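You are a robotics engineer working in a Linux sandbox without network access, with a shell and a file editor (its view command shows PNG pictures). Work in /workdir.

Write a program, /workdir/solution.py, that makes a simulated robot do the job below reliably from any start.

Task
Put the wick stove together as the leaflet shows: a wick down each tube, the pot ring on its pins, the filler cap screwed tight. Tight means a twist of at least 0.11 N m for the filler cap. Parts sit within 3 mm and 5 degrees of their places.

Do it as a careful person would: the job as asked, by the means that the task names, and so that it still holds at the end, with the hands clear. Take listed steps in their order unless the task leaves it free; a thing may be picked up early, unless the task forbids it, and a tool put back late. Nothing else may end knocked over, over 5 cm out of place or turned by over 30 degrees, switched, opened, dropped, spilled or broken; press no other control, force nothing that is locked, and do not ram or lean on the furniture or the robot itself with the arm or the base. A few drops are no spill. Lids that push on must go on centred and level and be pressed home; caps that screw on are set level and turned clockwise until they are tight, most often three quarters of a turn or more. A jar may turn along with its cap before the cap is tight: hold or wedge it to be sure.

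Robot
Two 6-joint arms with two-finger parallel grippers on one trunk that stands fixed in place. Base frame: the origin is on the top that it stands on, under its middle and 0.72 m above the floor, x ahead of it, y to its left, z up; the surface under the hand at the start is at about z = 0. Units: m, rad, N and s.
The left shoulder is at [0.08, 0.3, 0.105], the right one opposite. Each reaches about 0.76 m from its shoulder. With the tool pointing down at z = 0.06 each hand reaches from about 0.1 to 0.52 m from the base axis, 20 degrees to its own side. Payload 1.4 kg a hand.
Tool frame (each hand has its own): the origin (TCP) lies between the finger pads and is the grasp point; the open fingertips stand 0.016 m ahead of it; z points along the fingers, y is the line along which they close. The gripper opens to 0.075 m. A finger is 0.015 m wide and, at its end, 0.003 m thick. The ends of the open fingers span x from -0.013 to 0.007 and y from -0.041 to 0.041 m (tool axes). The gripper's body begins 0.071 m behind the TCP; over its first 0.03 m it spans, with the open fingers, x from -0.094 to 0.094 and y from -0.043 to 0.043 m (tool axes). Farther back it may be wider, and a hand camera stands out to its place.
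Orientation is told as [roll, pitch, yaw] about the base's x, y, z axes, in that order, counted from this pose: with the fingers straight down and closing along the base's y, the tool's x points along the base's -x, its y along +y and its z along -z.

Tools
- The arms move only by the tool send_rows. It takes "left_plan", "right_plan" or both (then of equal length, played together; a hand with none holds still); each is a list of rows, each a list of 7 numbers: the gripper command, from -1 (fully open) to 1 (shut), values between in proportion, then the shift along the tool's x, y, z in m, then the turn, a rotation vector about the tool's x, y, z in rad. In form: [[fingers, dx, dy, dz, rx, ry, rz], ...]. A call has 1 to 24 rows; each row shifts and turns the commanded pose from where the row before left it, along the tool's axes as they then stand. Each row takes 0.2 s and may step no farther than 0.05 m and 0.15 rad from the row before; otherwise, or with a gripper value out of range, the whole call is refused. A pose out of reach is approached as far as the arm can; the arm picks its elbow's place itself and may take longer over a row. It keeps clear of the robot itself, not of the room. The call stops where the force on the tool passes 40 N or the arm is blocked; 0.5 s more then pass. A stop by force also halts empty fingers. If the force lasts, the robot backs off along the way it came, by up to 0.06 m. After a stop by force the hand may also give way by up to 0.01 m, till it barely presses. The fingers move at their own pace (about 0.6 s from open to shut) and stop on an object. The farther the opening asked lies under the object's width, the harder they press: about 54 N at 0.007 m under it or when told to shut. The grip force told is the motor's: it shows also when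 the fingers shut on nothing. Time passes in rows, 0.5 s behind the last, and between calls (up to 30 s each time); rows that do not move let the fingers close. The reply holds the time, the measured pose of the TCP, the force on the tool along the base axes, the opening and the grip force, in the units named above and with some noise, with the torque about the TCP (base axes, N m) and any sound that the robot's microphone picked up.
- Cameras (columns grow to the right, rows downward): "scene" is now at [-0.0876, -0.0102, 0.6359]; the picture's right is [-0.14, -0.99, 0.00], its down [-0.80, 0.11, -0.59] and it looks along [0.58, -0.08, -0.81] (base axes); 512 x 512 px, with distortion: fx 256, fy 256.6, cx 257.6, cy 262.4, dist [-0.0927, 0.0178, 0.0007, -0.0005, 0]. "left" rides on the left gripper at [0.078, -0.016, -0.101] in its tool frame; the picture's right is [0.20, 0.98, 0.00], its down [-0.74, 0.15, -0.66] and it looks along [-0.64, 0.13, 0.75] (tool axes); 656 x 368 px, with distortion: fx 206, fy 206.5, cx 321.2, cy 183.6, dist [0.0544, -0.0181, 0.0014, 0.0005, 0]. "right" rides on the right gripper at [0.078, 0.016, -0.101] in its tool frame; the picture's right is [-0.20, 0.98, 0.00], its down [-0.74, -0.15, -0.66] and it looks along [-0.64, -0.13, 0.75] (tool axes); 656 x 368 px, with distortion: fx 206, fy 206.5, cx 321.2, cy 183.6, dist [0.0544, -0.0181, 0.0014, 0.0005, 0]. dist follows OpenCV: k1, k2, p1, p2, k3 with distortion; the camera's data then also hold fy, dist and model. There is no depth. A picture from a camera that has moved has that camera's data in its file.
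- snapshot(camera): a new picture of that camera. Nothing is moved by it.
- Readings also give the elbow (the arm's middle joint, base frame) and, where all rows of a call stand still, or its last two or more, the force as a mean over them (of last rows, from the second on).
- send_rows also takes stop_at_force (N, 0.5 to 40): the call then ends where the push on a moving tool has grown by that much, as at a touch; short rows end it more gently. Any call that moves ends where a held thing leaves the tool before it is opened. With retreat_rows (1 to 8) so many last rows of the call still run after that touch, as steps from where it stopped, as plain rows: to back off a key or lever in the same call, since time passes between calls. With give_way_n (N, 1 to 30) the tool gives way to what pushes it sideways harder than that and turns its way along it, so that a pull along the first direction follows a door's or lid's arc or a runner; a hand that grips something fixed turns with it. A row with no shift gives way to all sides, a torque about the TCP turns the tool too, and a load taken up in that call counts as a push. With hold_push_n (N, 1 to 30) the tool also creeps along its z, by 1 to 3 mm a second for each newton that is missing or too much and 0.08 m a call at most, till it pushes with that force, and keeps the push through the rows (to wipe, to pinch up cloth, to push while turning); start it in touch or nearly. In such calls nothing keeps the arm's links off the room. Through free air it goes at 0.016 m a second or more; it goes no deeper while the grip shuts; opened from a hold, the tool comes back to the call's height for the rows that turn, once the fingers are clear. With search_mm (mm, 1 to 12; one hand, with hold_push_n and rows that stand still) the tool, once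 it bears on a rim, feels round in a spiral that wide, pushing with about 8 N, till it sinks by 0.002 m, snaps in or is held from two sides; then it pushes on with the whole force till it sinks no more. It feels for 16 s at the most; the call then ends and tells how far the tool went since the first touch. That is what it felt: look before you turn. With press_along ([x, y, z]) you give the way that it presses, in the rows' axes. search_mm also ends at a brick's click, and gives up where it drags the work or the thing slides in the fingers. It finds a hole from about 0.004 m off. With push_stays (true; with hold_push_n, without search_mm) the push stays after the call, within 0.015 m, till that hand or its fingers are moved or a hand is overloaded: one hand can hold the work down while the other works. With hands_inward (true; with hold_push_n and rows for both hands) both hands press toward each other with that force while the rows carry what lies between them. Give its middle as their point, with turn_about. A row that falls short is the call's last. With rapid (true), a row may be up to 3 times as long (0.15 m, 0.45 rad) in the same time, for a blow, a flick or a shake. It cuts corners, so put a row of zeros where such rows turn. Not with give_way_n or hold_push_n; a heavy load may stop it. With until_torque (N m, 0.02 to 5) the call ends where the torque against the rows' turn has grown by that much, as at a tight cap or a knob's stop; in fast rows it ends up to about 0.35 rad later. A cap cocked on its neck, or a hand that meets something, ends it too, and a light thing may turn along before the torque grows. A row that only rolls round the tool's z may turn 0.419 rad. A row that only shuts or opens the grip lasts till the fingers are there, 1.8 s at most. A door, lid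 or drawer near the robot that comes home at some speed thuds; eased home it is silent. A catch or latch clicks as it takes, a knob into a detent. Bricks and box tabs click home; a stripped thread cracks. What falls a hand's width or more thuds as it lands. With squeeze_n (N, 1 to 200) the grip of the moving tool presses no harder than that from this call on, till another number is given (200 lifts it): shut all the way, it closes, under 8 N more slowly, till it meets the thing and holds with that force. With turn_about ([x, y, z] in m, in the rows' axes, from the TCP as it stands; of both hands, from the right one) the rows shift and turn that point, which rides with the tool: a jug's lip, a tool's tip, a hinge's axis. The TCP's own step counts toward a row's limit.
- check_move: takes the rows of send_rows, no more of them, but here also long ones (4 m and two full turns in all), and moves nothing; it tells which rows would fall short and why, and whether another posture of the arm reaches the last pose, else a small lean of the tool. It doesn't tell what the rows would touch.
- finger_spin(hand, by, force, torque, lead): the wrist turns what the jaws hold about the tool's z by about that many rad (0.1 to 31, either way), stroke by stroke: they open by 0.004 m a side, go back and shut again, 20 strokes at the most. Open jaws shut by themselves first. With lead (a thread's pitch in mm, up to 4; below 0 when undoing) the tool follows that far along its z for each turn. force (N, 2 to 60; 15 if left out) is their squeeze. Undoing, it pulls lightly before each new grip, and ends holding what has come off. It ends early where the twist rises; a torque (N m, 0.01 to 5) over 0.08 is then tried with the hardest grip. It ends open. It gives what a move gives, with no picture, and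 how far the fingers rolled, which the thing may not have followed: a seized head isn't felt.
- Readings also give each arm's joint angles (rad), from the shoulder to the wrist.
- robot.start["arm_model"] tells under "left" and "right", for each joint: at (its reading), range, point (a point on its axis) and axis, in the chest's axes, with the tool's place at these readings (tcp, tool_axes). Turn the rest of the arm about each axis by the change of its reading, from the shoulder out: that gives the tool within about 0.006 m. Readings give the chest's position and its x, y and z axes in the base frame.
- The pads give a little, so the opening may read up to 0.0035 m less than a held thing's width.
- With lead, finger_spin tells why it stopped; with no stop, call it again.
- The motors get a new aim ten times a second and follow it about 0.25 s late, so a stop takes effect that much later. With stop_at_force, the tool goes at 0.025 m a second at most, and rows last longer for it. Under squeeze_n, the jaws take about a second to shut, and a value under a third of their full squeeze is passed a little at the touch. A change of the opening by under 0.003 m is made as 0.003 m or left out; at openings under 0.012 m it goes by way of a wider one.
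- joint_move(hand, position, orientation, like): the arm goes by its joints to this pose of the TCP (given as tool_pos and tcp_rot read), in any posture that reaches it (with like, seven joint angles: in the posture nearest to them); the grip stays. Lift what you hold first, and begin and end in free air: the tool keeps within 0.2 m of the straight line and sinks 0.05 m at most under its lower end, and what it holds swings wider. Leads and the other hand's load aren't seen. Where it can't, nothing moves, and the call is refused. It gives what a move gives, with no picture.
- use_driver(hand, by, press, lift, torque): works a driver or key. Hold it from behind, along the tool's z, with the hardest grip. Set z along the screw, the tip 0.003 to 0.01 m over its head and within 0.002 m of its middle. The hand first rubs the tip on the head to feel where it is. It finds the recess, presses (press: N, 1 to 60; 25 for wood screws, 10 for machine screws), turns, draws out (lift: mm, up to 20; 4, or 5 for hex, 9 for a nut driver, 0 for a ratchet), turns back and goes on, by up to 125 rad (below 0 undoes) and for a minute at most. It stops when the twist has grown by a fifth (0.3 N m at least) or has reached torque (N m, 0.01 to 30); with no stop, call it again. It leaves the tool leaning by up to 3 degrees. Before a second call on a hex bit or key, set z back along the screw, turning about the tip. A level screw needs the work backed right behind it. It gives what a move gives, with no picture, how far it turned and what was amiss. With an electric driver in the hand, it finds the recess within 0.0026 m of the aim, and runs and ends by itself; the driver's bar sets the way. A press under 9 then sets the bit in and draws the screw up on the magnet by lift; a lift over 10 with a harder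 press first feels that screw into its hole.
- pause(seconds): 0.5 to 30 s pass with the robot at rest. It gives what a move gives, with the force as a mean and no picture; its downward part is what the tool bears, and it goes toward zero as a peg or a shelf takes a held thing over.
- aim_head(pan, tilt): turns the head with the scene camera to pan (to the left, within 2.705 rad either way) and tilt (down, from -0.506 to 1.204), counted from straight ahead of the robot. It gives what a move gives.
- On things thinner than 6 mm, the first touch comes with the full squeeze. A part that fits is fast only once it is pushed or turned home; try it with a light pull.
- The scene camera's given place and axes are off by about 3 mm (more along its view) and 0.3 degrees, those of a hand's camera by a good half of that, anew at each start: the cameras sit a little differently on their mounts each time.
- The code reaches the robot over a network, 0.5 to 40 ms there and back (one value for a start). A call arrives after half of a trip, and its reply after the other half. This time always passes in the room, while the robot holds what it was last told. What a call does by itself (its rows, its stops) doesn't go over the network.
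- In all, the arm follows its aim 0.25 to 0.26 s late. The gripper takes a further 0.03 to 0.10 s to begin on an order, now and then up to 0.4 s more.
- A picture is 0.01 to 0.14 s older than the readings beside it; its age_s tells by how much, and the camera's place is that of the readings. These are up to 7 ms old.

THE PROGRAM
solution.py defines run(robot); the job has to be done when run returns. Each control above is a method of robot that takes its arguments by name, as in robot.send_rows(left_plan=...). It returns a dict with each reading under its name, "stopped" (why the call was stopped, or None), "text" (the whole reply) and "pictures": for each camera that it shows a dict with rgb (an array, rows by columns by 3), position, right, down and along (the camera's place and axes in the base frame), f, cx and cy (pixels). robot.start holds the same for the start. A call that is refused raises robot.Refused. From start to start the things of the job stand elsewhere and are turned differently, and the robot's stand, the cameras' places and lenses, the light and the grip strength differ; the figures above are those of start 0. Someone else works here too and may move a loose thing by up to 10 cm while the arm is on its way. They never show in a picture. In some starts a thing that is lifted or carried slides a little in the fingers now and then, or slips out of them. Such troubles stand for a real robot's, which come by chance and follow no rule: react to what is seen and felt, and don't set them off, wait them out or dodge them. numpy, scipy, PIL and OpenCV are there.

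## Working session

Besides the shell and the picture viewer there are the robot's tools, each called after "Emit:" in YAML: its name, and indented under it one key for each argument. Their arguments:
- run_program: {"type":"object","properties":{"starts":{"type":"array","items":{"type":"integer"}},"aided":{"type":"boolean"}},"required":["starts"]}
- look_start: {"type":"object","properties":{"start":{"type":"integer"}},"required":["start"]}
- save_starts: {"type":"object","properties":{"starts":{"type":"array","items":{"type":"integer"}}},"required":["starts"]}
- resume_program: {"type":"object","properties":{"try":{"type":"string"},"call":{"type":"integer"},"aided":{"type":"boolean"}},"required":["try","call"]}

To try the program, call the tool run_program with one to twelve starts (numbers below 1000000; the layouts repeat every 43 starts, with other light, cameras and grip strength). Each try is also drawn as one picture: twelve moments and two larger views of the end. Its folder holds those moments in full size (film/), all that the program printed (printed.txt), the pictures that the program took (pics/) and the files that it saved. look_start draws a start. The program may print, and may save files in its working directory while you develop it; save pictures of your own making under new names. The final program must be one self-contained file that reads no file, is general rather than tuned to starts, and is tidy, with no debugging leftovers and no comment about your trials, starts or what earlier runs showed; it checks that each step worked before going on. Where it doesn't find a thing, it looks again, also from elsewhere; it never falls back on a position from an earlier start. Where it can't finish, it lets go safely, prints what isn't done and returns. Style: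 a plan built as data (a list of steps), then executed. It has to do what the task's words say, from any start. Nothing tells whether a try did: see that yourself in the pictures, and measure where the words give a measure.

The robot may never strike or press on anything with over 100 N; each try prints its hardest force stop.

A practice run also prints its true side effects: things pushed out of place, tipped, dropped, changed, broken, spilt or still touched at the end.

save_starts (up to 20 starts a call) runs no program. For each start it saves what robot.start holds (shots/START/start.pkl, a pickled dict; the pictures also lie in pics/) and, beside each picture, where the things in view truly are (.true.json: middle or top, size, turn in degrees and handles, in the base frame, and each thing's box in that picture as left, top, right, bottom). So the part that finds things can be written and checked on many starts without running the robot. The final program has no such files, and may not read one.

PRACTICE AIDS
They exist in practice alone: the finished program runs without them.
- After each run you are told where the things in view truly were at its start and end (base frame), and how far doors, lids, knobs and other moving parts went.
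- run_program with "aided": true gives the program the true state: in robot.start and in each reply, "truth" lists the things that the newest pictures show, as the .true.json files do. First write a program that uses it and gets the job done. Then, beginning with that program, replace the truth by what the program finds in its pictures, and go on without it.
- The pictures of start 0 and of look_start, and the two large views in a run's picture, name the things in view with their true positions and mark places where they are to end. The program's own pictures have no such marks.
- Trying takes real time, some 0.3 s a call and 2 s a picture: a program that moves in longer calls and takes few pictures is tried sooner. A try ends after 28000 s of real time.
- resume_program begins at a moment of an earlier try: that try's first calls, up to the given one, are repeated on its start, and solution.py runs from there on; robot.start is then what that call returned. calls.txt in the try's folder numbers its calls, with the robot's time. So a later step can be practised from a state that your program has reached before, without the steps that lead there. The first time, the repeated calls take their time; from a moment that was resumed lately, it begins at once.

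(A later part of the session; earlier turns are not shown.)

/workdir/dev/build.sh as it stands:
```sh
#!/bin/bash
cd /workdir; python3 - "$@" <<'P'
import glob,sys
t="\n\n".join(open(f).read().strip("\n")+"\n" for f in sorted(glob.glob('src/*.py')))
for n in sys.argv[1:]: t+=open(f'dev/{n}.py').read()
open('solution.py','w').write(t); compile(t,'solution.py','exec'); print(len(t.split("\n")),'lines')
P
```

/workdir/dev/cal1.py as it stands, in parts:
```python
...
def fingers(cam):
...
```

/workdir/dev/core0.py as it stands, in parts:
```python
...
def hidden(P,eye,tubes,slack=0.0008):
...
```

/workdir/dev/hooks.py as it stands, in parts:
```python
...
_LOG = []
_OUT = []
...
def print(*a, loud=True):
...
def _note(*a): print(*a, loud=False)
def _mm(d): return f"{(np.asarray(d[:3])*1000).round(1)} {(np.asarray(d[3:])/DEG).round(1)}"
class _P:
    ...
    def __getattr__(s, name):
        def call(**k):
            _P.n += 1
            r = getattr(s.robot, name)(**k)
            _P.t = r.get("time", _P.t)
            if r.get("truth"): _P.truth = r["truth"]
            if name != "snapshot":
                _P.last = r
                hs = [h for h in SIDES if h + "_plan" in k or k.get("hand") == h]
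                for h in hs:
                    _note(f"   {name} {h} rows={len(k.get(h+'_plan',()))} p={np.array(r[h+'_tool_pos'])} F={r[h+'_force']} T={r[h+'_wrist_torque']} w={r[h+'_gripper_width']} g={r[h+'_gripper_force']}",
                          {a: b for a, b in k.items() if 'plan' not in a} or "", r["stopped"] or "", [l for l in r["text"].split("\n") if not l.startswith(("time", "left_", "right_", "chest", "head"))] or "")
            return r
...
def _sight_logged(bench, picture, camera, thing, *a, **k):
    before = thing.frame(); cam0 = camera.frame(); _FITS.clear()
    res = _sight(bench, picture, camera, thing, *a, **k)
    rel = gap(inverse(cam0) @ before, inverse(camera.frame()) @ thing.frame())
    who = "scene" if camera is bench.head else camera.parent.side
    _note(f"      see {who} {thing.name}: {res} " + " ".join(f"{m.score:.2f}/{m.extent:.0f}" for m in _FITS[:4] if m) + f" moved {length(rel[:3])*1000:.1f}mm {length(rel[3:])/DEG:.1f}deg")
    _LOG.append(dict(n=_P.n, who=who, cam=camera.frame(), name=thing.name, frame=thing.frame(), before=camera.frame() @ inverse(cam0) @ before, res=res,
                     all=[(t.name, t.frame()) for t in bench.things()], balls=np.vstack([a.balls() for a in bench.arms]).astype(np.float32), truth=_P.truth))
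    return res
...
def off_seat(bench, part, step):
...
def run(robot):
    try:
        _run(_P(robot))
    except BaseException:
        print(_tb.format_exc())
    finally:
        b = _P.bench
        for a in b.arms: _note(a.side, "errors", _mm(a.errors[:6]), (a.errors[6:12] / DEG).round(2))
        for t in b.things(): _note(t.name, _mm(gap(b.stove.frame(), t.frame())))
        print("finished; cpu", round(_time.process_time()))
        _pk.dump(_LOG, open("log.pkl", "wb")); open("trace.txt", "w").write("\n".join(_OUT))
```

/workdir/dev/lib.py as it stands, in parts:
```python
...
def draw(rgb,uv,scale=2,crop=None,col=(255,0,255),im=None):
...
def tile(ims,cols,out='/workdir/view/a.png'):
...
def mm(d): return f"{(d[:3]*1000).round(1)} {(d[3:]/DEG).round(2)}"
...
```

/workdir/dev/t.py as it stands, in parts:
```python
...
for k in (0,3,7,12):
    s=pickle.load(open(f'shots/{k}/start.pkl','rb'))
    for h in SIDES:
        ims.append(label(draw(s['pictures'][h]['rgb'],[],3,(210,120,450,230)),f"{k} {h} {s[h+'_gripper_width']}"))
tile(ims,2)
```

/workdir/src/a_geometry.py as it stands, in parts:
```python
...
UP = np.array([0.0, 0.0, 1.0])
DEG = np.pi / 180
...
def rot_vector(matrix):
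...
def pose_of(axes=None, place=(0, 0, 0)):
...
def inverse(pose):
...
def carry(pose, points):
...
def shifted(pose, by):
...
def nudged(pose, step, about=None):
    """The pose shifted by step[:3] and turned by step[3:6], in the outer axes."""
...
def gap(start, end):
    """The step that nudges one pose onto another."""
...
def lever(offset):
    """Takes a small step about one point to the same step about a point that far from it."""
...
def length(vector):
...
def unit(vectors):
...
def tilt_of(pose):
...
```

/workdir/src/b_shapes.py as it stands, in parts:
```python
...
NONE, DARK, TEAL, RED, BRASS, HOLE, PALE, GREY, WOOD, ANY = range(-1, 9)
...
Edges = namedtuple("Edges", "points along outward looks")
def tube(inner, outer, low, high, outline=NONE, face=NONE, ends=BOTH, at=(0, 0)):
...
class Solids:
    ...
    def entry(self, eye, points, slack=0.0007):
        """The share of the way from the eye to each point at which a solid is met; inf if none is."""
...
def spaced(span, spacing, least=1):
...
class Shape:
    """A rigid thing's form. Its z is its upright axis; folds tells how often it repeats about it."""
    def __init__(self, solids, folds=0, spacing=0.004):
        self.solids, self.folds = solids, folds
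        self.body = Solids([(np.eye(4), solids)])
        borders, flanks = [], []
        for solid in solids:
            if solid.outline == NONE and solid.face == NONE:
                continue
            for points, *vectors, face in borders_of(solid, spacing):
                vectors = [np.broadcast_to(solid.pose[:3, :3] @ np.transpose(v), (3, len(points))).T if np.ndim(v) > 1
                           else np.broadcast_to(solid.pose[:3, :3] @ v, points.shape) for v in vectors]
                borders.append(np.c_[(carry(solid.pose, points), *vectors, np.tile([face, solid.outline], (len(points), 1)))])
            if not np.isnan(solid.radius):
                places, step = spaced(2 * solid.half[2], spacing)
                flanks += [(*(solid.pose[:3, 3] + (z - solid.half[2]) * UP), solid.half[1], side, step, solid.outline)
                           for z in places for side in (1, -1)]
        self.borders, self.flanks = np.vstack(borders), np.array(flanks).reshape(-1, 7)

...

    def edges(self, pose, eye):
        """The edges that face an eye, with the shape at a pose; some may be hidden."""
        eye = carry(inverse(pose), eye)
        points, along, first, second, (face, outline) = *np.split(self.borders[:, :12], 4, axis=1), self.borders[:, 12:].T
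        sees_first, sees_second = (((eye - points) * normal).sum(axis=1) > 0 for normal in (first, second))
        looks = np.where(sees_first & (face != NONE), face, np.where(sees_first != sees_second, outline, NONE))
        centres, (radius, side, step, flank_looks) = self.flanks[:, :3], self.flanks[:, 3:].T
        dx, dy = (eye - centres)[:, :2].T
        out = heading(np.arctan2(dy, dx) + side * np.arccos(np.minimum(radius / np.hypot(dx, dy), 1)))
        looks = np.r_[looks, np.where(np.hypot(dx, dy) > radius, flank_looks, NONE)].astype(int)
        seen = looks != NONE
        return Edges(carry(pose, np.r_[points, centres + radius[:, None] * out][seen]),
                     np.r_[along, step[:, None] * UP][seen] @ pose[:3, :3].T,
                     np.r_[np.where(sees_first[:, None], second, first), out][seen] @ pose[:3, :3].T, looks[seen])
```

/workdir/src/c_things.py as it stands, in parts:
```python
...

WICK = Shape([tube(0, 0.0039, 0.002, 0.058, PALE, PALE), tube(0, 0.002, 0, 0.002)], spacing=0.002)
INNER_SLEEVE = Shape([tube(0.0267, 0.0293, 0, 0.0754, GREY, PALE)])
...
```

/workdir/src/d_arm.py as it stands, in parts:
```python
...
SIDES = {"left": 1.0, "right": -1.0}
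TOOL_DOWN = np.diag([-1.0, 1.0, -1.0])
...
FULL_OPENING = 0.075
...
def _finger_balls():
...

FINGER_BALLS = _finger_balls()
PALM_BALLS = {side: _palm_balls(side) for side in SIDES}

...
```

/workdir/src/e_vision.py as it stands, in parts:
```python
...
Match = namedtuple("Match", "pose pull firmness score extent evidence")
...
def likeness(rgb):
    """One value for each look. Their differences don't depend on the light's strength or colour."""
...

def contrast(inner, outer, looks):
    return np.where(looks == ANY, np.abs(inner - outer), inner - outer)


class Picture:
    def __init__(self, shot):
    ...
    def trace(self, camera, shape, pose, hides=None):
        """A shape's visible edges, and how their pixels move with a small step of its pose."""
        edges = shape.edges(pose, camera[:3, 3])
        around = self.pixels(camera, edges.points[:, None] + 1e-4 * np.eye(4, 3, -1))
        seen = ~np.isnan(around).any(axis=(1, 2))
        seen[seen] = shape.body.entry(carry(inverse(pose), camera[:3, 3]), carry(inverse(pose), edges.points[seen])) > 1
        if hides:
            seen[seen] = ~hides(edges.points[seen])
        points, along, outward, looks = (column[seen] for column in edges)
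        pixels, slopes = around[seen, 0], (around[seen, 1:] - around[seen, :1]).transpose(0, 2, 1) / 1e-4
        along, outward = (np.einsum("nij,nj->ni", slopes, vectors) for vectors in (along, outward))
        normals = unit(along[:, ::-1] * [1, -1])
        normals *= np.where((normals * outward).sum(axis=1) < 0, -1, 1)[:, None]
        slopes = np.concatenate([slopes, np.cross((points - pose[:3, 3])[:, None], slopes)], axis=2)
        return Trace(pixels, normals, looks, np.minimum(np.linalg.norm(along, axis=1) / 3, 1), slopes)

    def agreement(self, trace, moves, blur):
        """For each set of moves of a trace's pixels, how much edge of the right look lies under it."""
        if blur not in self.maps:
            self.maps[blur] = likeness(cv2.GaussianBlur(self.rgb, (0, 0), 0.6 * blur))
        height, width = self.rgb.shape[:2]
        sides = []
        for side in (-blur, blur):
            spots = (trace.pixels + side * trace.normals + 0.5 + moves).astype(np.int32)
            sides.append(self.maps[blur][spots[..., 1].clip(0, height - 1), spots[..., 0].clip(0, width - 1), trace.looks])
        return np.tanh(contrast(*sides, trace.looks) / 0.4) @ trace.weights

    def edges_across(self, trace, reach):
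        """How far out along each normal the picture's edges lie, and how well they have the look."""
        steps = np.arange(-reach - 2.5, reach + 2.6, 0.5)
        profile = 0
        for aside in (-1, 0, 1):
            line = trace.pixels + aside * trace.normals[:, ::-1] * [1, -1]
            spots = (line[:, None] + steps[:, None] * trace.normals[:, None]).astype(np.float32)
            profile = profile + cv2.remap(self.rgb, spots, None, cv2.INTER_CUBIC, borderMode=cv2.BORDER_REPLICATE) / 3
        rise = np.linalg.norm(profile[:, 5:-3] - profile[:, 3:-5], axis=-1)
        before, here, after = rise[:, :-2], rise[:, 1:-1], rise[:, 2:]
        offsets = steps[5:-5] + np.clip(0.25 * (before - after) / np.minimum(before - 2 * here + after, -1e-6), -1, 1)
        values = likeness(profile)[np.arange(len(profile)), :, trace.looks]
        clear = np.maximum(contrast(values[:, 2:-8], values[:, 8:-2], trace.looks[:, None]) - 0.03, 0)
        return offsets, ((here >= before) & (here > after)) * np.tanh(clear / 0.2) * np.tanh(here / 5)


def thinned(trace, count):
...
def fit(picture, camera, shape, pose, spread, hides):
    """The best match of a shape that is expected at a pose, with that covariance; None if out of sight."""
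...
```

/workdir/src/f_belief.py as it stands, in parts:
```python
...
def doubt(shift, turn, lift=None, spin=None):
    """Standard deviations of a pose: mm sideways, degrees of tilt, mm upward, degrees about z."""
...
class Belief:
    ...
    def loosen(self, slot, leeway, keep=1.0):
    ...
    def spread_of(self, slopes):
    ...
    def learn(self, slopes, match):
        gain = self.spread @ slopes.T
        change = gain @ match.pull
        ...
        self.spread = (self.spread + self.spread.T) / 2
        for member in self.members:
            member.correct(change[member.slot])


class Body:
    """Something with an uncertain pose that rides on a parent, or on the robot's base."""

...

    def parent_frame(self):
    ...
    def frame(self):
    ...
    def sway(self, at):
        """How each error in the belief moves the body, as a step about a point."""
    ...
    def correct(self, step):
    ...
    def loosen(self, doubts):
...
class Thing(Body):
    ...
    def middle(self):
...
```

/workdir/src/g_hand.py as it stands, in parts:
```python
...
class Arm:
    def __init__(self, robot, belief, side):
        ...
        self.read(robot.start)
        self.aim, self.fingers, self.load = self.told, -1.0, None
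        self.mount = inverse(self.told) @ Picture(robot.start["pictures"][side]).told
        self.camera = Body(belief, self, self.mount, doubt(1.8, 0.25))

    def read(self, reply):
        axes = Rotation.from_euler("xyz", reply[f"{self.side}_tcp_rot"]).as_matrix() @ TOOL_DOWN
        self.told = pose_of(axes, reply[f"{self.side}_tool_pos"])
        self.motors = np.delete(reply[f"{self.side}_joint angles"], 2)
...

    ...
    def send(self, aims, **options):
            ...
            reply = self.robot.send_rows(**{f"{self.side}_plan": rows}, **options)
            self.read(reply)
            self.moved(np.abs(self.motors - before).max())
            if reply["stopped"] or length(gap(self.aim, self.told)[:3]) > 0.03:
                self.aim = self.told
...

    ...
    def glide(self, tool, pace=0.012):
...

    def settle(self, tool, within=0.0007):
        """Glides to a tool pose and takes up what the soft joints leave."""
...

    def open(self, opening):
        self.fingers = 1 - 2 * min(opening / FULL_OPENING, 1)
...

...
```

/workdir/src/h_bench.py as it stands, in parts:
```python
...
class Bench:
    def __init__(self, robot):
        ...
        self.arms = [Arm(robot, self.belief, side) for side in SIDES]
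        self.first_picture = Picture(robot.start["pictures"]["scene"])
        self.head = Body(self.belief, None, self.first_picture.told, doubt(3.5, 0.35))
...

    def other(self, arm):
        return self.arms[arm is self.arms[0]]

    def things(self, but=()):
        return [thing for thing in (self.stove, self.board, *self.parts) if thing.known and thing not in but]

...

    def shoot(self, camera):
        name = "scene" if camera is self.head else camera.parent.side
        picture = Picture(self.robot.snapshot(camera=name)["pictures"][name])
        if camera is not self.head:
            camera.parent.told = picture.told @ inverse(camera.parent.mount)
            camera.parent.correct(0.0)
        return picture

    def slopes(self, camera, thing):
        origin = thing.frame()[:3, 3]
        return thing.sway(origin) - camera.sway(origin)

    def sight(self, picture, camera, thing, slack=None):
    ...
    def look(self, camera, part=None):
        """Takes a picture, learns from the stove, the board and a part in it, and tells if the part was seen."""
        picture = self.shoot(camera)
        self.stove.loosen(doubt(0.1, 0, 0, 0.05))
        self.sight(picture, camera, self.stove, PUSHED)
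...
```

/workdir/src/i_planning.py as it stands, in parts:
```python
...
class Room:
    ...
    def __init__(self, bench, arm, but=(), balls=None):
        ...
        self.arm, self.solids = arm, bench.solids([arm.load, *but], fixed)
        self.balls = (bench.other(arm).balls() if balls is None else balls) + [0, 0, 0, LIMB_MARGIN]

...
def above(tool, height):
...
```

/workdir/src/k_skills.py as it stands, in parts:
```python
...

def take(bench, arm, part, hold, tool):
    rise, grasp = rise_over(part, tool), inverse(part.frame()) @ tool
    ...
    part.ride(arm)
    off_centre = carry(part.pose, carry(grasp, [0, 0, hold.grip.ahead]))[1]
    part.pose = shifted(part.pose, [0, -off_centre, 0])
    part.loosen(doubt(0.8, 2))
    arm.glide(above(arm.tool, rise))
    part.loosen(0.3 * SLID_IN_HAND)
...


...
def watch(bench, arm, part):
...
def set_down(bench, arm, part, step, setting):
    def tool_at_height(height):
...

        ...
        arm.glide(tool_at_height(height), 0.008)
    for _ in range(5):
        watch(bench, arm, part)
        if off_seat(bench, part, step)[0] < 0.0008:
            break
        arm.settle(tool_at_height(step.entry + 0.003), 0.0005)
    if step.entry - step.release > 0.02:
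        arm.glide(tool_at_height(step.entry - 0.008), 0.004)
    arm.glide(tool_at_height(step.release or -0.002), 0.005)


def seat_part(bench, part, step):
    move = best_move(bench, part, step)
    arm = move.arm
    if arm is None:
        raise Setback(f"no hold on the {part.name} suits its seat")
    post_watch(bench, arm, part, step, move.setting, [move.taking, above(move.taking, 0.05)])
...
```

View /workdir/view/a.png

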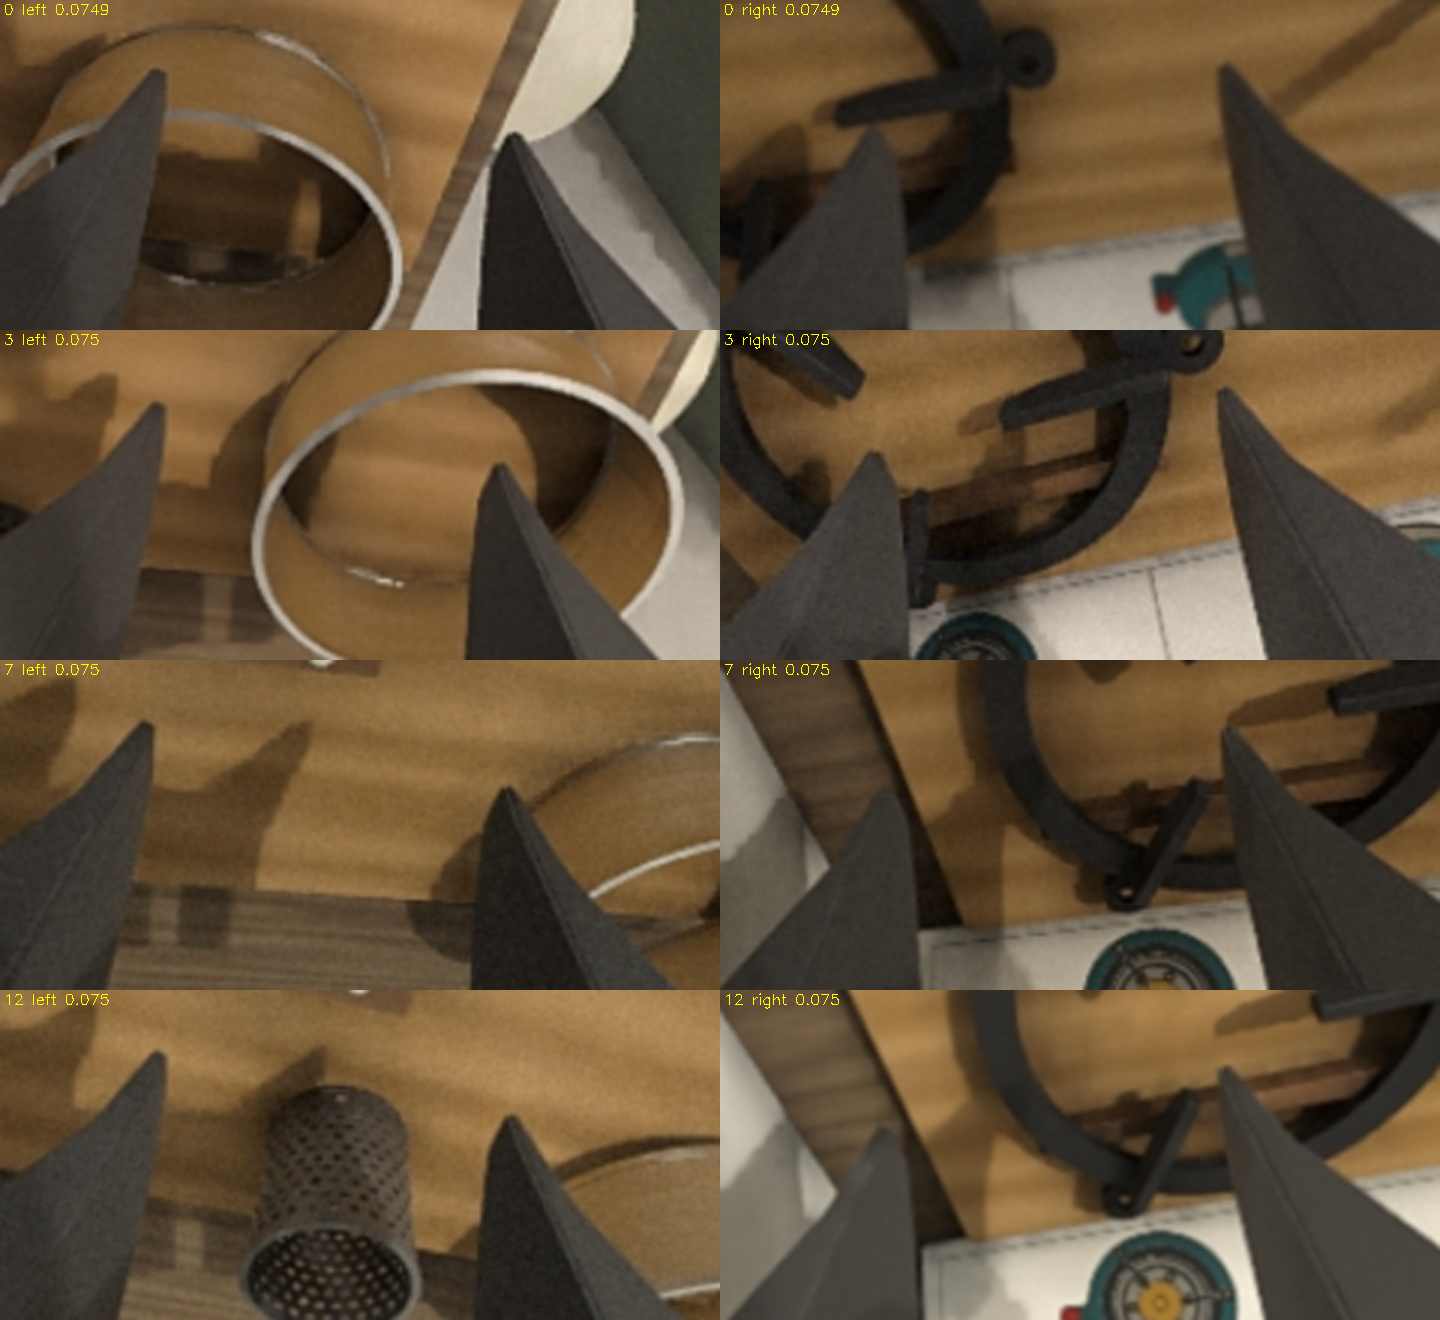

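```bash
cd /workdir && python3 - <<'E'
def sub(f,a,b,c=1):
    s=open(f).read(); assert s.count(a)>=1,(f,a); open(f,'w').write(s.replace(a,b) if c==0 else s.replace(a,b,c))
sub('src/b_shapes.py','''                vectors = [np.broadcast_to(solid.pose[:3, :3] @ np.transpose(v), (3, len(points))).T if np.ndim(v) > 1
                           else np.broadcast_to(solid.pose[:3, :3] @ v, points.shape) for v in vectors]
''','''                vectors = [np.broadcast_to(vector, points.shape) @ solid.pose[:3, :3].T for vector in vectors]
''')
sub('src/b_shapes.py','''    def edges(self, pose, eye):
        """The edges that face an eye, with the shape at a pose; some may be hidden."""
        eye = carry(inverse(pose), eye)
''','''    def edges(self, eye):
        """The edges that show to an eye, all in the shape's own frame."""
''')
sub('src/b_shapes.py','''        seen = looks != NONE
        return Edges(carry(pose, np.r_[points, centres + radius[:, None] * out][seen]),
                     np.r_[along, step[:, None] * UP][seen] @ pose[:3, :3].T,
                     np.r_[np.where(sees_first[:, None], second, first), out][seen] @ pose[:3, :3].T, looks[seen])
''','''        points, seen = np.r_[points, centres + radius[:, None] * out], looks != NONE
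        seen[seen] = self.body.entry(eye, points[seen]) > 1
        return Edges(points[seen], np.r_[along, step[:, None] * UP][seen],
                     np.r_[np.where(sees_first[:, None], second, first), out][seen], looks[seen])


class Outline:
    """The dark outline of something that is always seen from the same side, as chains of corners."""

    def __init__(self, chains):
        runs = []
        for corners in chains:
            for start, end in zip(corners, corners[1:]):
                places, step = spaced(length(end - start), 0.0015)
                points = start + places[:, None] * unit(end - start)
                runs.append(np.c_[points, np.tile(step * unit(end - start), (len(points), 1)), points - corners.mean(axis=0)])
        self.runs = np.vstack(runs)

    def edges(self, _):
        return Edges(*np.split(self.runs, 3, axis=1), np.full(len(self.runs), DARK))
''')
sub('src/e_vision.py','''        edges = shape.edges(pose, camera[:3, 3])
        around = self.pixels(camera, edges.points[:, None] + 1e-4 * np.eye(4, 3, -1))
        seen = ~np.isnan(around).any(axis=(1, 2))
        seen[seen] = shape.body.entry(carry(inverse(pose), camera[:3, 3]), carry(inverse(pose), edges.points[seen])) > 1
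        if hides:
            seen[seen] = ~hides(edges.points[seen])
        points, along, outward, looks = (column[seen] for column in edges)
        pixels, slopes = around[seen, 0], (around[seen, 1:] - around[seen, :1]).transpose(0, 2, 1) / 1e-4
        along, outward = (np.einsum("nij,nj->ni", slopes, vectors) for vectors in (along, outward))
''','''        points, along, outward, looks = shape.edges(carry(inverse(pose), camera[:3, 3]))
        points = carry(pose, points)
        around = self.pixels(camera, points[:, None] + 1e-4 * np.eye(4, 3, -1))
        seen = ~np.isnan(around).any(axis=(1, 2))
        if hides:
            seen[seen] = ~hides(points[seen])
        points, looks, pixels = points[seen], looks[seen], around[seen, 0]
        slopes = (around[seen, 1:] - around[seen, :1]).transpose(0, 2, 1) / 1e-4
        along, outward = (np.einsum("nij,nj->ni", slopes @ pose[:3, :3], vectors[seen]) for vectors in (along, outward))
''')
sub('src/e_vision.py','''        values = likeness(profile)[np.arange(len(profile)), :, trace.looks]
        clear = np.maximum(contrast(values[:, 2:-8], values[:, 8:-2], trace.looks[:, None]) - 0.03, 0)
''','''        values = likeness(profile)
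        contrasts = values[:, 2:-8] - values[:, 8:-2]
        contrasts[..., ANY] = np.abs(contrasts[..., [DARK, PALE, ANY]]).max(axis=-1)
        clear = np.maximum(contrasts[np.arange(len(profile)), :, trace.looks] - 0.03, 0)
''')
sub('src/e_vision.py','''def contrast(inner, outer, looks):
    return np.where(looks == ANY, np.abs(inner - outer), inner - outer)


''','')
sub('src/e_vision.py','''        return np.tanh(contrast(*sides, trace.looks) / 0.4) @ trace.weights
''','''        contrasts = sides[0] - sides[1]
        return np.tanh(np.where(trace.looks == ANY, np.abs(contrasts), contrasts) / 0.4) @ trace.weights
''')
E
cat > dev/fing.py <<'E'
from lib import *
from scipy.optimize import least_squares
P=[]
for k in range(46):
    s=pickle.load(open(f'shots/{k}/start.pkl','rb'))
    for h in SIDES:
        T=pose_of(Rotation.from_euler('xyz',s[h+'_tcp_rot']).as_matrix()@TOOL_DOWN,s[h+'_tool_pos']); p=Picture(s['pictures'][h])
        P.append((h,p,inverse(T)@p.told,s['pictures'][h]['rgb']))
for h in SIDES: print(h,np.mean([m[:3,3] for g,_,m,_ in P if g==h],0),np.std([m[:3,3] for g,_,m,_ in P if g==h],0))
x=np.array([-0.032,-0.012,0.012,-0.005,0.019,0.004,0.003,0.019,0.007,0.0065,0,0,0])
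def corners(x): return np.array([(x[0],0,-0.012),(x[1],0,x[2]),(x[3],0,x[4]),(x[5],x[6],x[7]),(x[8],x[9],-0.008)])+[0,0.0375,0]
def outline(x): c=corners(x); return Outline([c,c*[1,-1,1]])
L=lever(-P[0][2][:3,3])
for it in range(7):
    O=outline(x); obs=[]; steps=[]; sc=[]
    for h,p,m,_ in P:
        R=lever(-m[:3,3])*doubt(1.8,0.25); mt=fit(p,m,O,np.eye(4),R@R.T,None)
        steps.append(gap(np.eye(4),mt.pose)); sc.append(mt.score)
        if mt.score<0.4: continue
        t=p.trace(m,O,mt.pose); off,st=p.edges_across(t,4); st=st*np.exp(-0.5*(off/2)**2); i=st.argmax(1)
        obs.append((p,m,mt.pose,t.pixels+t.normals*off[np.arange(len(i)),i][:,None],st.max(1)))
    steps=np.array(steps); mean=steps.mean(0); print(it,np.round(np.percentile(sc,[5,50,95]),2),mm(mean),'sd',mm(steps.std(0)), 'L/R',mm(steps[0::2].mean(0)),mm(steps[1::2].mean(0)))
    x0=x.copy()
    def res(x):
        c=corners(x); r=[]
        for p,m,pose,uv,w in obs:
            d=[]
            for cc in (c,c*[1,-1,1]):
                q=p.pixels(m,carry(nudged(pose,-mean),cc))
                for a,b in zip(q,q[1:]):
                    s=np.clip((uv-a)@(b-a)/((b-a)@(b-a)),-0.1,1.1); d.append(np.linalg.norm(uv-a-s[:,None]*(b-a),axis=1))
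            r.append(np.min(d,0)*w)
        return np.r_[np.concatenate(r),(x-x0)/0.0004]
    x=least_squares(res,x,x_scale=0.001,loss='soft_l1',max_nfev=12).x
print(corners(x).round(4).tolist())
ims=[]
for h,p,m,rgb in P[6:8]+P[14:16]:
    R=lever(-m[:3,3])*doubt(1.8,0.25); O=outline(x); mt=fit(p,m,O,np.eye(4),R@R.T,None); ims.append(draw(rgb,p.trace(m,O,mt.pose).pixels,4,(230,125,425,205)))
tile(ims,2)
E
python3 dev/fing.py
```

```text
left [ 0.0774 -0.0161 -0.1007] [0.0008 0.0007 0.0002]
right [ 0.0777  0.0161 -0.1002] [0.0003 0.0003 0.0002]
0 [0.38 0.54 0.68] [ 0.6 -0.2 -1.8] [ 0.02 -0.01 -0.04] sd [1.7 1.3 2.4] [0.08 0.07 0.08] L/R [ 0.7 -0.2 -2.8] [ 0.02 -0.02 -0.04] [ 0.6 -0.2 -0.9] [ 0.02  0.   -0.03]
1 [0.41 0.63 0.79] [ 0.1 -0.3 -0.3] [-0.01 -0.02 -0.  ] sd [1.8 1.3 2.1] [0.1  0.06 0.11] L/R [ 0.1 -0.2 -1.1] [-0.05 -0.04  0.06] [ 0.2 -0.4  0.4] [ 0.03  0.   -0.07]
2 [0.41 0.64 0.8 ] [ 0.1 -0.3 -0.3] [-0.02 -0.01  0.01] sd [1.8 1.3 2.2] [0.11 0.05 0.11] L/R [ 0.1 -0.2 -1.1] [-0.05 -0.03  0.08] [ 0.2 -0.4  0.4] [ 0.02  0.01 -0.06]
3 [0.42 0.64 0.8 ] [ 0.1 -0.3 -0.3] [-0.02 -0.01  0.01] sd [1.8 1.3 2.2] [0.12 0.06 0.12] L/R [ 0.1 -0.2 -1.2] [-0.05 -0.03  0.08] [ 0.1 -0.4  0.6] [ 0.02  0.01 -0.06]
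4 [0.42 0.64 0.8 ] [ 0.2 -0.3 -0.4] [-0.02 -0.01  0.01] sd [1.9 1.3 2.3] [0.11 0.05 0.11] L/R [ 0.2 -0.2 -1.3] [-0.05 -0.03  0.08] [ 0.2 -0.4  0.4] [ 0.02  0.01 -0.06]
5 [0.42 0.64 0.8 ] [ 0.2 -0.3 -0.4] [-0.01 -0.01  0.01] sd [1.8 1.3 2.2] [0.11 0.06 0.12] L/R [ 0.1 -0.2 -1.2] [-0.05 -0.03  0.08] [ 0.2 -0.4  0.5] [ 0.03  0.01 -0.07]
6 [0.42 0.64 0.8 ] [ 0.1 -0.3 -0.3] [-0.01 -0.01  0.01] sd [1.9 1.3 2.3] [0.11 0.05 0.12] L/R [ 0.1 -0.2 -1.2] [-0.06 -0.03  0.08] [-0.  -0.4  0.6] [ 0.03  0.01 -0.07]
[[-0.0285, 0.0375, -0.012], [-0.0132, 0.0375, 0.0097], [-0.0044, 0.0375, 0.0169], [0.0062, 0.039, 0.0197], [0.0054, 0.0448, -0.008]]
```

View /workdir/view/a.png

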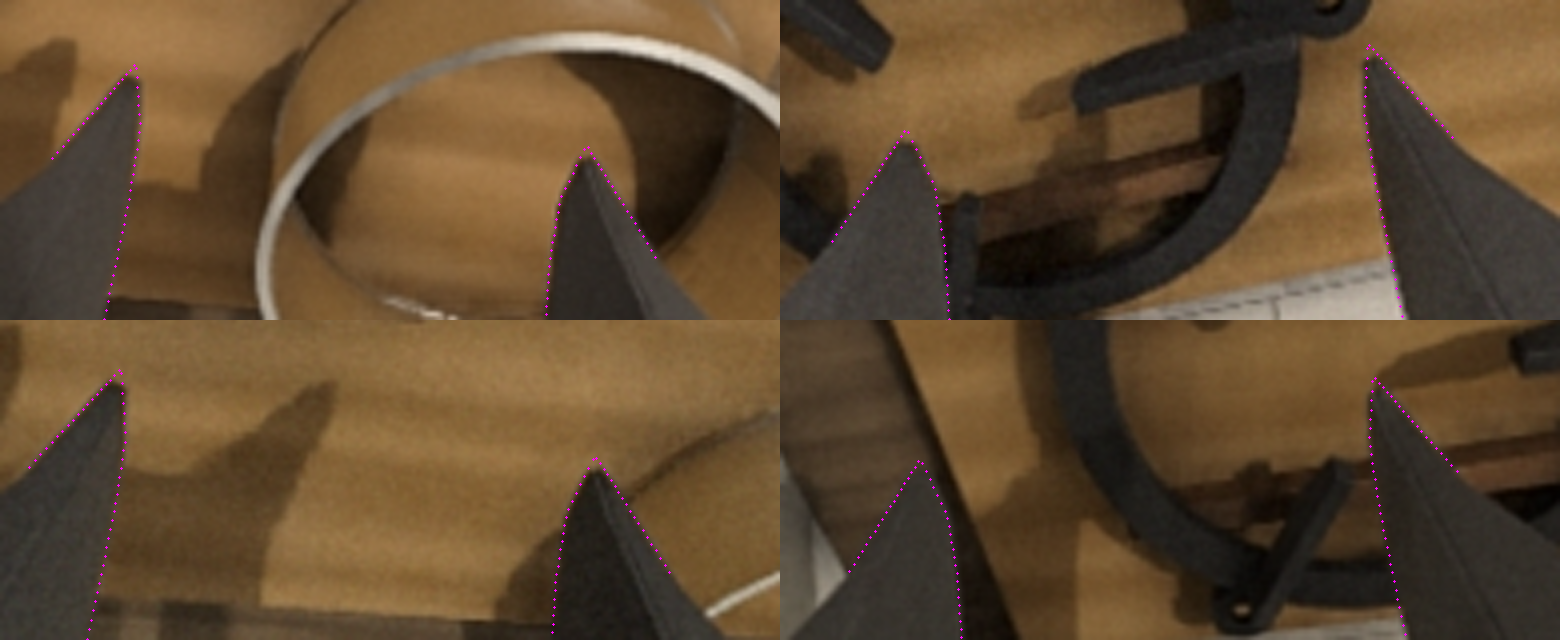

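```bash
cd /workdir && cat > dev/t.py <<'E'
from lib import *
def mount(r,h,pic):
    T=pose_of(Rotation.from_euler('xyz',r[h+'_tcp_rot']).as_matrix()@TOOL_DOWN,r[h+'_tool_pos']); m=inverse(T)@Picture(pic).told
    return np.r_[m[:3,3]*1000,rot_vector(m[:3,:3])/DEG]
for k in (3,5,7):
    s=pickle.load(open(f'shots/{k}/start.pkl','rb')); L=pickle.load(open(f'runs/009_start{k}/log.pkl','rb'))
    for h in SIDES:
        M=np.array([mount(l['r'],h,l['pic']) for l in L if l['cam']==h]); print(k,h,'start',mount(s,h,s['pictures'][h]).round(2),'run',M.mean(0).round(2),M.std(0).round(2))
for k in range(0,12):
    s=pickle.load(open(f'shots/{k}/start.pkl','rb')); print(k,[mount(s,h,s['pictures'][h]).round(1) for h in SIDES])
E
python3 dev/t.py
```

```text
3 left start [  76.46  -16.15 -100.69  -34.28  -28.05   74.63] run [  77.19  -15.33 -100.34  -34.38  -28.05   74.63] [0.5  0.36 0.21 0.07 0.06 0.04]
3 right start [  77.41   15.87 -100.4   -29.39  -36.28   96.76] run [  77.74   15.58 -100.74  -29.45  -36.24   96.75] [0.42 0.57 0.27 0.05 0.07 0.04]
5 left start [  78.22  -16.81 -100.75  -34.35  -27.91   74.83] run [  78.12  -16.73 -100.61  -34.3   -27.98   74.75] [0.62 0.35 0.29 0.05 0.04 0.03]
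5 right start [  78.19   16.38 -100.11  -29.56  -36.3    96.85] run [  77.89   15.78 -100.47  -29.52  -36.29   96.85] [0.3  0.54 0.19 0.07 0.06 0.03]
7 left start [  76.6   -16.28 -100.45  -34.49  -27.94   74.73] run [  76.92  -16.08 -100.04  -34.4   -27.98   74.77] [0.48 0.42 0.17 0.06 0.05 0.03]
7 right start [ 77.77  15.85 -99.85 -29.63 -36.26  96.82] run [  77.67   15.56 -100.68  -29.55  -36.22   96.83] [0.42 0.71 0.26 0.07 0.08 0.04]
0 [array([  76.7,  -15.9, -100.8,  -34.3,  -28. ,   74.8]), array([  77.2,   16.1, -100.3,  -29.4,  -36.3,   96.8])]
1 [array([  76.9,  -17. , -100.6,  -34.4,  -28. ,   74.7]), array([ 77.8,  15.4, -99.7, -29.6, -36.2,  96.8])]
2 [array([  77.1,  -15.8, -100.9,  -34.3,  -27.9,   74.8]), array([  77.6,   15.8, -100.3,  -29.5,  -36.2,   96.8])]
3 [array([  76.5,  -16.2, -100.7,  -34.3,  -28. ,   74.6]), array([  77.4,   15.9, -100.4,  -29.4,  -36.3,   96.8])]
4 [array([  78.1,  -16.9, -100.9,  -34.4,  -28. ,   74.6]), array([  78. ,   16.3, -100.6,  -29.6,  -36.3,   96.7])]
5 [array([  78.2,  -16.8, -100.8,  -34.3,  -27.9,   74.8]), array([  78.2,   16.4, -100.1,  -29.6,  -36.3,   96.8])]
6 [array([  77.7,  -17. , -100.9,  -34.3,  -27.9,   74.8]), array([  78.2,   16.4, -100.3,  -29.5,  -36.1,   97. ])]
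7 [array([  76.6,  -16.3, -100.4,  -34.5,  -27.9,   74.7]), array([ 77.8,  15.9, -99.9, -29.6, -36.3,  96.8])]
8 [array([  77.4,  -17.3, -100.8,  -34.4,  -28. ,   74.7]), array([  78. ,   15.9, -100.5,  -29.6,  -36.2,   96.8])]
9 [array([  78.7,  -16.3, -101. ,  -34.4,  -27.9,   74.8]), array([  77.5,   16.4, -100.3,  -29.5,  -36.2,   96.8])]
10 [array([  76.5,  -15.6, -100.6,  -34.3,  -28. ,   74.6]), array([  77.6,   15.8, -100.2,  -29.4,  -36.2,   96.7])]
11 [array([  76.9,  -16.3, -100.9,  -34.5,  -27.9,   74.7]), array([  77.9,   15.5, -100.3,  -29.7,  -36.2,   96.7])]
```

```bash
cd /workdir && cat > dev/ed.py <<'E'
def sub(f,a,b,c=1):
    f='/workdir/'+(f if '/' in f else 'src/'+[x for x in __import__('os').listdir('/workdir/src') if x.startswith(f)][0])
    s=open(f).read(); assert s.count(a)>=1,(f,a); open(f,'w').write(s.replace(a,b) if c==0 else s.replace(a,b,c))
def cut(f,a,b,new):
    f='/workdir/'+(f if '/' in f else 'src/'+[x for x in __import__('os').listdir('/workdir/src') if x.startswith(f)][0])
    s=open(f).read(); i=s.index(a); j=s.index(b,i+1) if b else len(s); open(f,'w').write(s[:i]+new+s[j:])
E
python3 - <<'E'
import sys; sys.path.insert(0,'dev')
from ed import *
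sub('d_','''FINGER_BALLS = _finger_balls()
''','''FINGER_CORNERS = np.array([(-0.0285, 0.0375, -0.012), (-0.0132, 0.0375, 0.0097), (-0.0044, 0.0375, 0.0169),
                           (0.0062, 0.039, 0.0197), (0.0054, 0.0448, -0.008)])
OPEN_FINGERS = Outline([FINGER_CORNERS, FINGER_CORNERS * [1, -1, 1]])
FINGER_BALLS = _finger_balls()
''')
sub('c_','WICK = Shape([tube(0, 0.0039, 0.002, 0.058, PALE, PALE), tube(0, 0.002, 0, 0.002)], spacing=0.002)','WICK = Shape([tube(0, 0.0039, 0.001, 0.058, ANY)], spacing=0.002)')
sub('g_','''        self.aim, self.fingers, self.load = self.told, -1.0, None
        self.mount = inverse(self.told) @ Picture(robot.start["pictures"][side]).told
        self.camera = Body(belief, self, self.mount, doubt(1.8, 0.25))
''','''        self.aim, self.fingers = self.told, -1.0
        self.partner = self.load = self.hold = None
        self.camera = Body(belief, self, inverse(self.told) @ Picture(robot.start["pictures"][side]).told, doubt(2, 0.25))
''')
sub('g_','''            self.read(reply)
            self.moved''','''            self.read(reply)
            self.partner.read(reply)
            self.moved''')
cut('g_','    def settle(','    def open(','''    def settle(self, tool, within, point=(0, 0, 0)):
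        """Takes up what the soft joints leave, till a point of the tool is that near its place."""
        for _ in range(4):
            miss = carry(tool, point) - carry(self.tool, point)
            if length(gap(self.tool, tool)[3:]) > 1.2 * DEG:
                self.glide(tool)
            elif length(miss * [1, 1, 0.5]) > within:
                self.glide(shifted(self.tool, 0.8 * miss))

''')
sub('h_','''        self.first_picture =''','''        self.arms[0].partner, self.arms[1].partner = self.arms[::-1]
        self.first_picture =''')
cut('h_','    def other(','    def things','')
cut('h_','    def shoot(','    def slopes','''    def shoot(self, camera):
        name = "scene" if camera is self.head else camera.parent.side
        return Picture(self.robot.snapshot(camera=name)["pictures"][name])

    def sight_fingers(self, picture, arm):
        """Learns from the open fingers how the hand's camera sits on its mount."""
        slopes = arm.sway(arm.tool[:3, 3]) - arm.camera.sway(arm.tool[:3, 3])
        match = fit(picture, arm.camera.frame(), OPEN_FINGERS, arm.tool, self.belief.spread_of(slopes), None)
        if match and match.score > 0.55:
            self.belief.learn(slopes, match)

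''')
sub('h_','''        self.stove.loosen(doubt(0.1''','''        if camera is not self.head and camera.parent.opening > FULL_OPENING - 0.0004 and camera.parent.fresh:
            self.sight_fingers(picture, camera.parent)
        self.stove.loosen(doubt(0.1''')
sub('h_',''' and camera.parent.fresh''','')
sub('i_','bench.other(arm)','arm.partner',0); sub('k_','bench.other(arm)','arm.partner',0)
sub('f_','''class Body:''','''    def insist(self, slopes, step, doubts):
        """Learns that what the slopes tell of is off by a step, give or take the doubts."""
        firmness = np.diag(doubts ** -2)
        pull = np.linalg.solve(np.eye(6) + firmness @ self.spread_of(slopes), firmness @ step)
        self.learn(slopes, Match(None, pull, firmness, 1, 0, 0))


class Body:''')
sub('f_','''            member.correct(change[member.slot])


    def insist''','''            member.correct(change[member.slot])

    def insist''')
cut('k_','    off_centre =','    arm.glide(above(arm.tool, rise))','''    part.loosen(doubt(1.2, 2))
    centre_between_pads(bench, arm, part, grasp)
''')
sub('k_','def take(','''def centre_between_pads(bench, arm, part, grasp):
    """Learns that the gripped faces of a part lie flat between the fingers."""
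    pinch = arm.hold.grip.ahead * UP
    held = part.pose @ grasp
    slopes = np.zeros((6, len(bench.belief.spread)))
    slopes[:, part.slot] = lever(pinch - part.pose[:3, 3])
    step = np.r_[pinch - carry(held, pinch), -rot_vector(held[:3, :3])]
    bench.belief.insist(slopes, step, np.array([1, 0.0002, 1, 1 * DEG, 1, 1 * DEG]))


def take(''')
cut('k_','    for _ in range(5):\n        watch','def seat_part','''    for _ in range(5):
        watch(bench, arm, part)
        if off_seat(bench, part, step)[0] < 0.0008:
            break
        arm.settle(tool_at_height(step.entry + 0.003), 0.0005, part.pose[:3, 3])
    if step.entry - step.release > 0.02:
        arm.glide(tool_at_height(step.entry - 0.008), 0.004)
        watch(bench, arm, part); off_seat(bench, part, step)
    arm.glide(tool_at_height(step.release or -0.002), 0.005)
    off_seat(bench, part, step)
    [bench.look(hand.camera, part) for hand in bench.arms]
    off_seat(bench, part, step)


''')
sub('dev/hooks.py','''("time", "left_", "right_", "chest", "head")''','''("time", "left_", "right_", "chest", "head", "left joints", "right joints")''')
sub('dev/hooks.py','''    _LOG.append(dict''','''    if _P.truth and res and thing.kind:
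        m = thing.middle() - (thing.frame()[:3, :3] @ [0, 0.009, 0] if thing.name == "pot ring" else 0)
        os = [o for o in _P.truth if thing.name in o["name"]]; tank = [o for o in _P.truth if o["name"] == "stove tank"]
        if os:
            o = min(os, key=lambda o: length(m - o["centre"])); off = carry(bench.stove.frame(), [0, -0.021, 0.096]) - tank[0]["centre"] if tank else 0
            _OUT[-1] += f" | err {((m - o['centre'] - off) * 1000).round(1)} tilt {tilt_of(thing.frame())/DEG:.0f}/{o['tilt']} z {o['foot_top_z']}"
    _LOG.append(dict''')
sub('dev/hooks.py','''_note(a.side, "errors", _mm(a.errors[:6]), (a.errors[6:12] / DEG).round(2))''','''_note(a.side, "errors", _mm(a.errors[:6]), (a.errors[6:12] / DEG).round(2), "cam", a.camera.pose[:3, 3])''')
E
dev/build.sh aid hooks
```

```text
1441 lines
```

Emit:
run_program:
  starts: [3]
  aided: true

```text
start 3: the program ran to its end; ended at 167 s after 128 calls; force stops 0; side effects: ks wick is still touched; picture: runs/012_start3/film.png
truly, at the start (base frame, m): waxed wick middle [0.3, 0.195, 0.044], turned -90.0 degrees; waxed wick middle [0.34, 0.195, 0.044], turned -90.0 degrees; waxed wick middle [0.38, 0.195, 0.044], turned -90.0 degrees; waxed wick middle [0.3, 0.155, 0.044], turned -90.0 degrees; waxed wick middle [0.34, 0.155, 0.044], turned -90.0 degrees; waxed wick middle [0.38, 0.155, 0.044], turned -90.0 degrees; inner sleeve middle [0.522, 0.166, 0.053], turned -168.0 degrees; outer sleeve middle [0.203, 0.351, 0.055], turned 36.0 degrees; wind shield middle [0.452, 0.345, 0.043], turned -105.0 degrees; flame spreader middle [0.204, -0.363, 0.028], turned 59.0 degrees; pot ring middle [0.42, -0.336, 0.039], turned -90.0 degrees; filler cap middle [0.295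, -0.246, 0.024], turned -96.0 degrees; wick stove leaflet middle [0.628, -0.29, 0.133], turned -90.0 degrees; stove tank middle [0.315, -0.041, 0.111], turned -90.0 degrees; wick board middle [0.36, -0.03, 0.022], turned -90.0 degrees
truly, at the end (base frame, m): waxed wick middle [0.348, -0.001, 0.094], turned -67.0 degrees; waxed wick middle [0.274, 0.004, 0.134], turned -104.0 degrees; waxed wick middle [0.38, 0.195, 0.044], turned -90.0 degrees; waxed wick middle [0.315, 0.019, 0.094], turned -152.0 degrees; waxed wick middle [0.34, 0.155, 0.044], turned -90.0 degrees; waxed wick middle [0.38, 0.155, 0.044], turned -90.0 degrees; inner sleeve middle [0.522, 0.166, 0.053], turned -168.0 degrees; outer sleeve middle [0.203, 0.351, 0.055], turned 36.0 degrees; wind shield middle [0.452, 0.345, 0.043], turned -105.0 degrees; flame spreader middle [0.204, -0.363, 0.028], turned 59.0 degrees; pot ring middle [0.42, -0.336, 0.039], turned -90.0 degrees; filler cap middle [0.295, -0.246, 0.024], turned -96.0 degrees; stove tank middle [0.315, -0.041, 0.111], turned -90.0 degrees; wick board middle [0.36, -0.03, 0.022], turned -90.0 degrees; wick stove leaflet middle [0.628, -0.29, 0.133], turned -90.0 degrees
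[128 t=167] setback: the left arm stopped: fell behind
[128 t=167] finished; cpu 21
```

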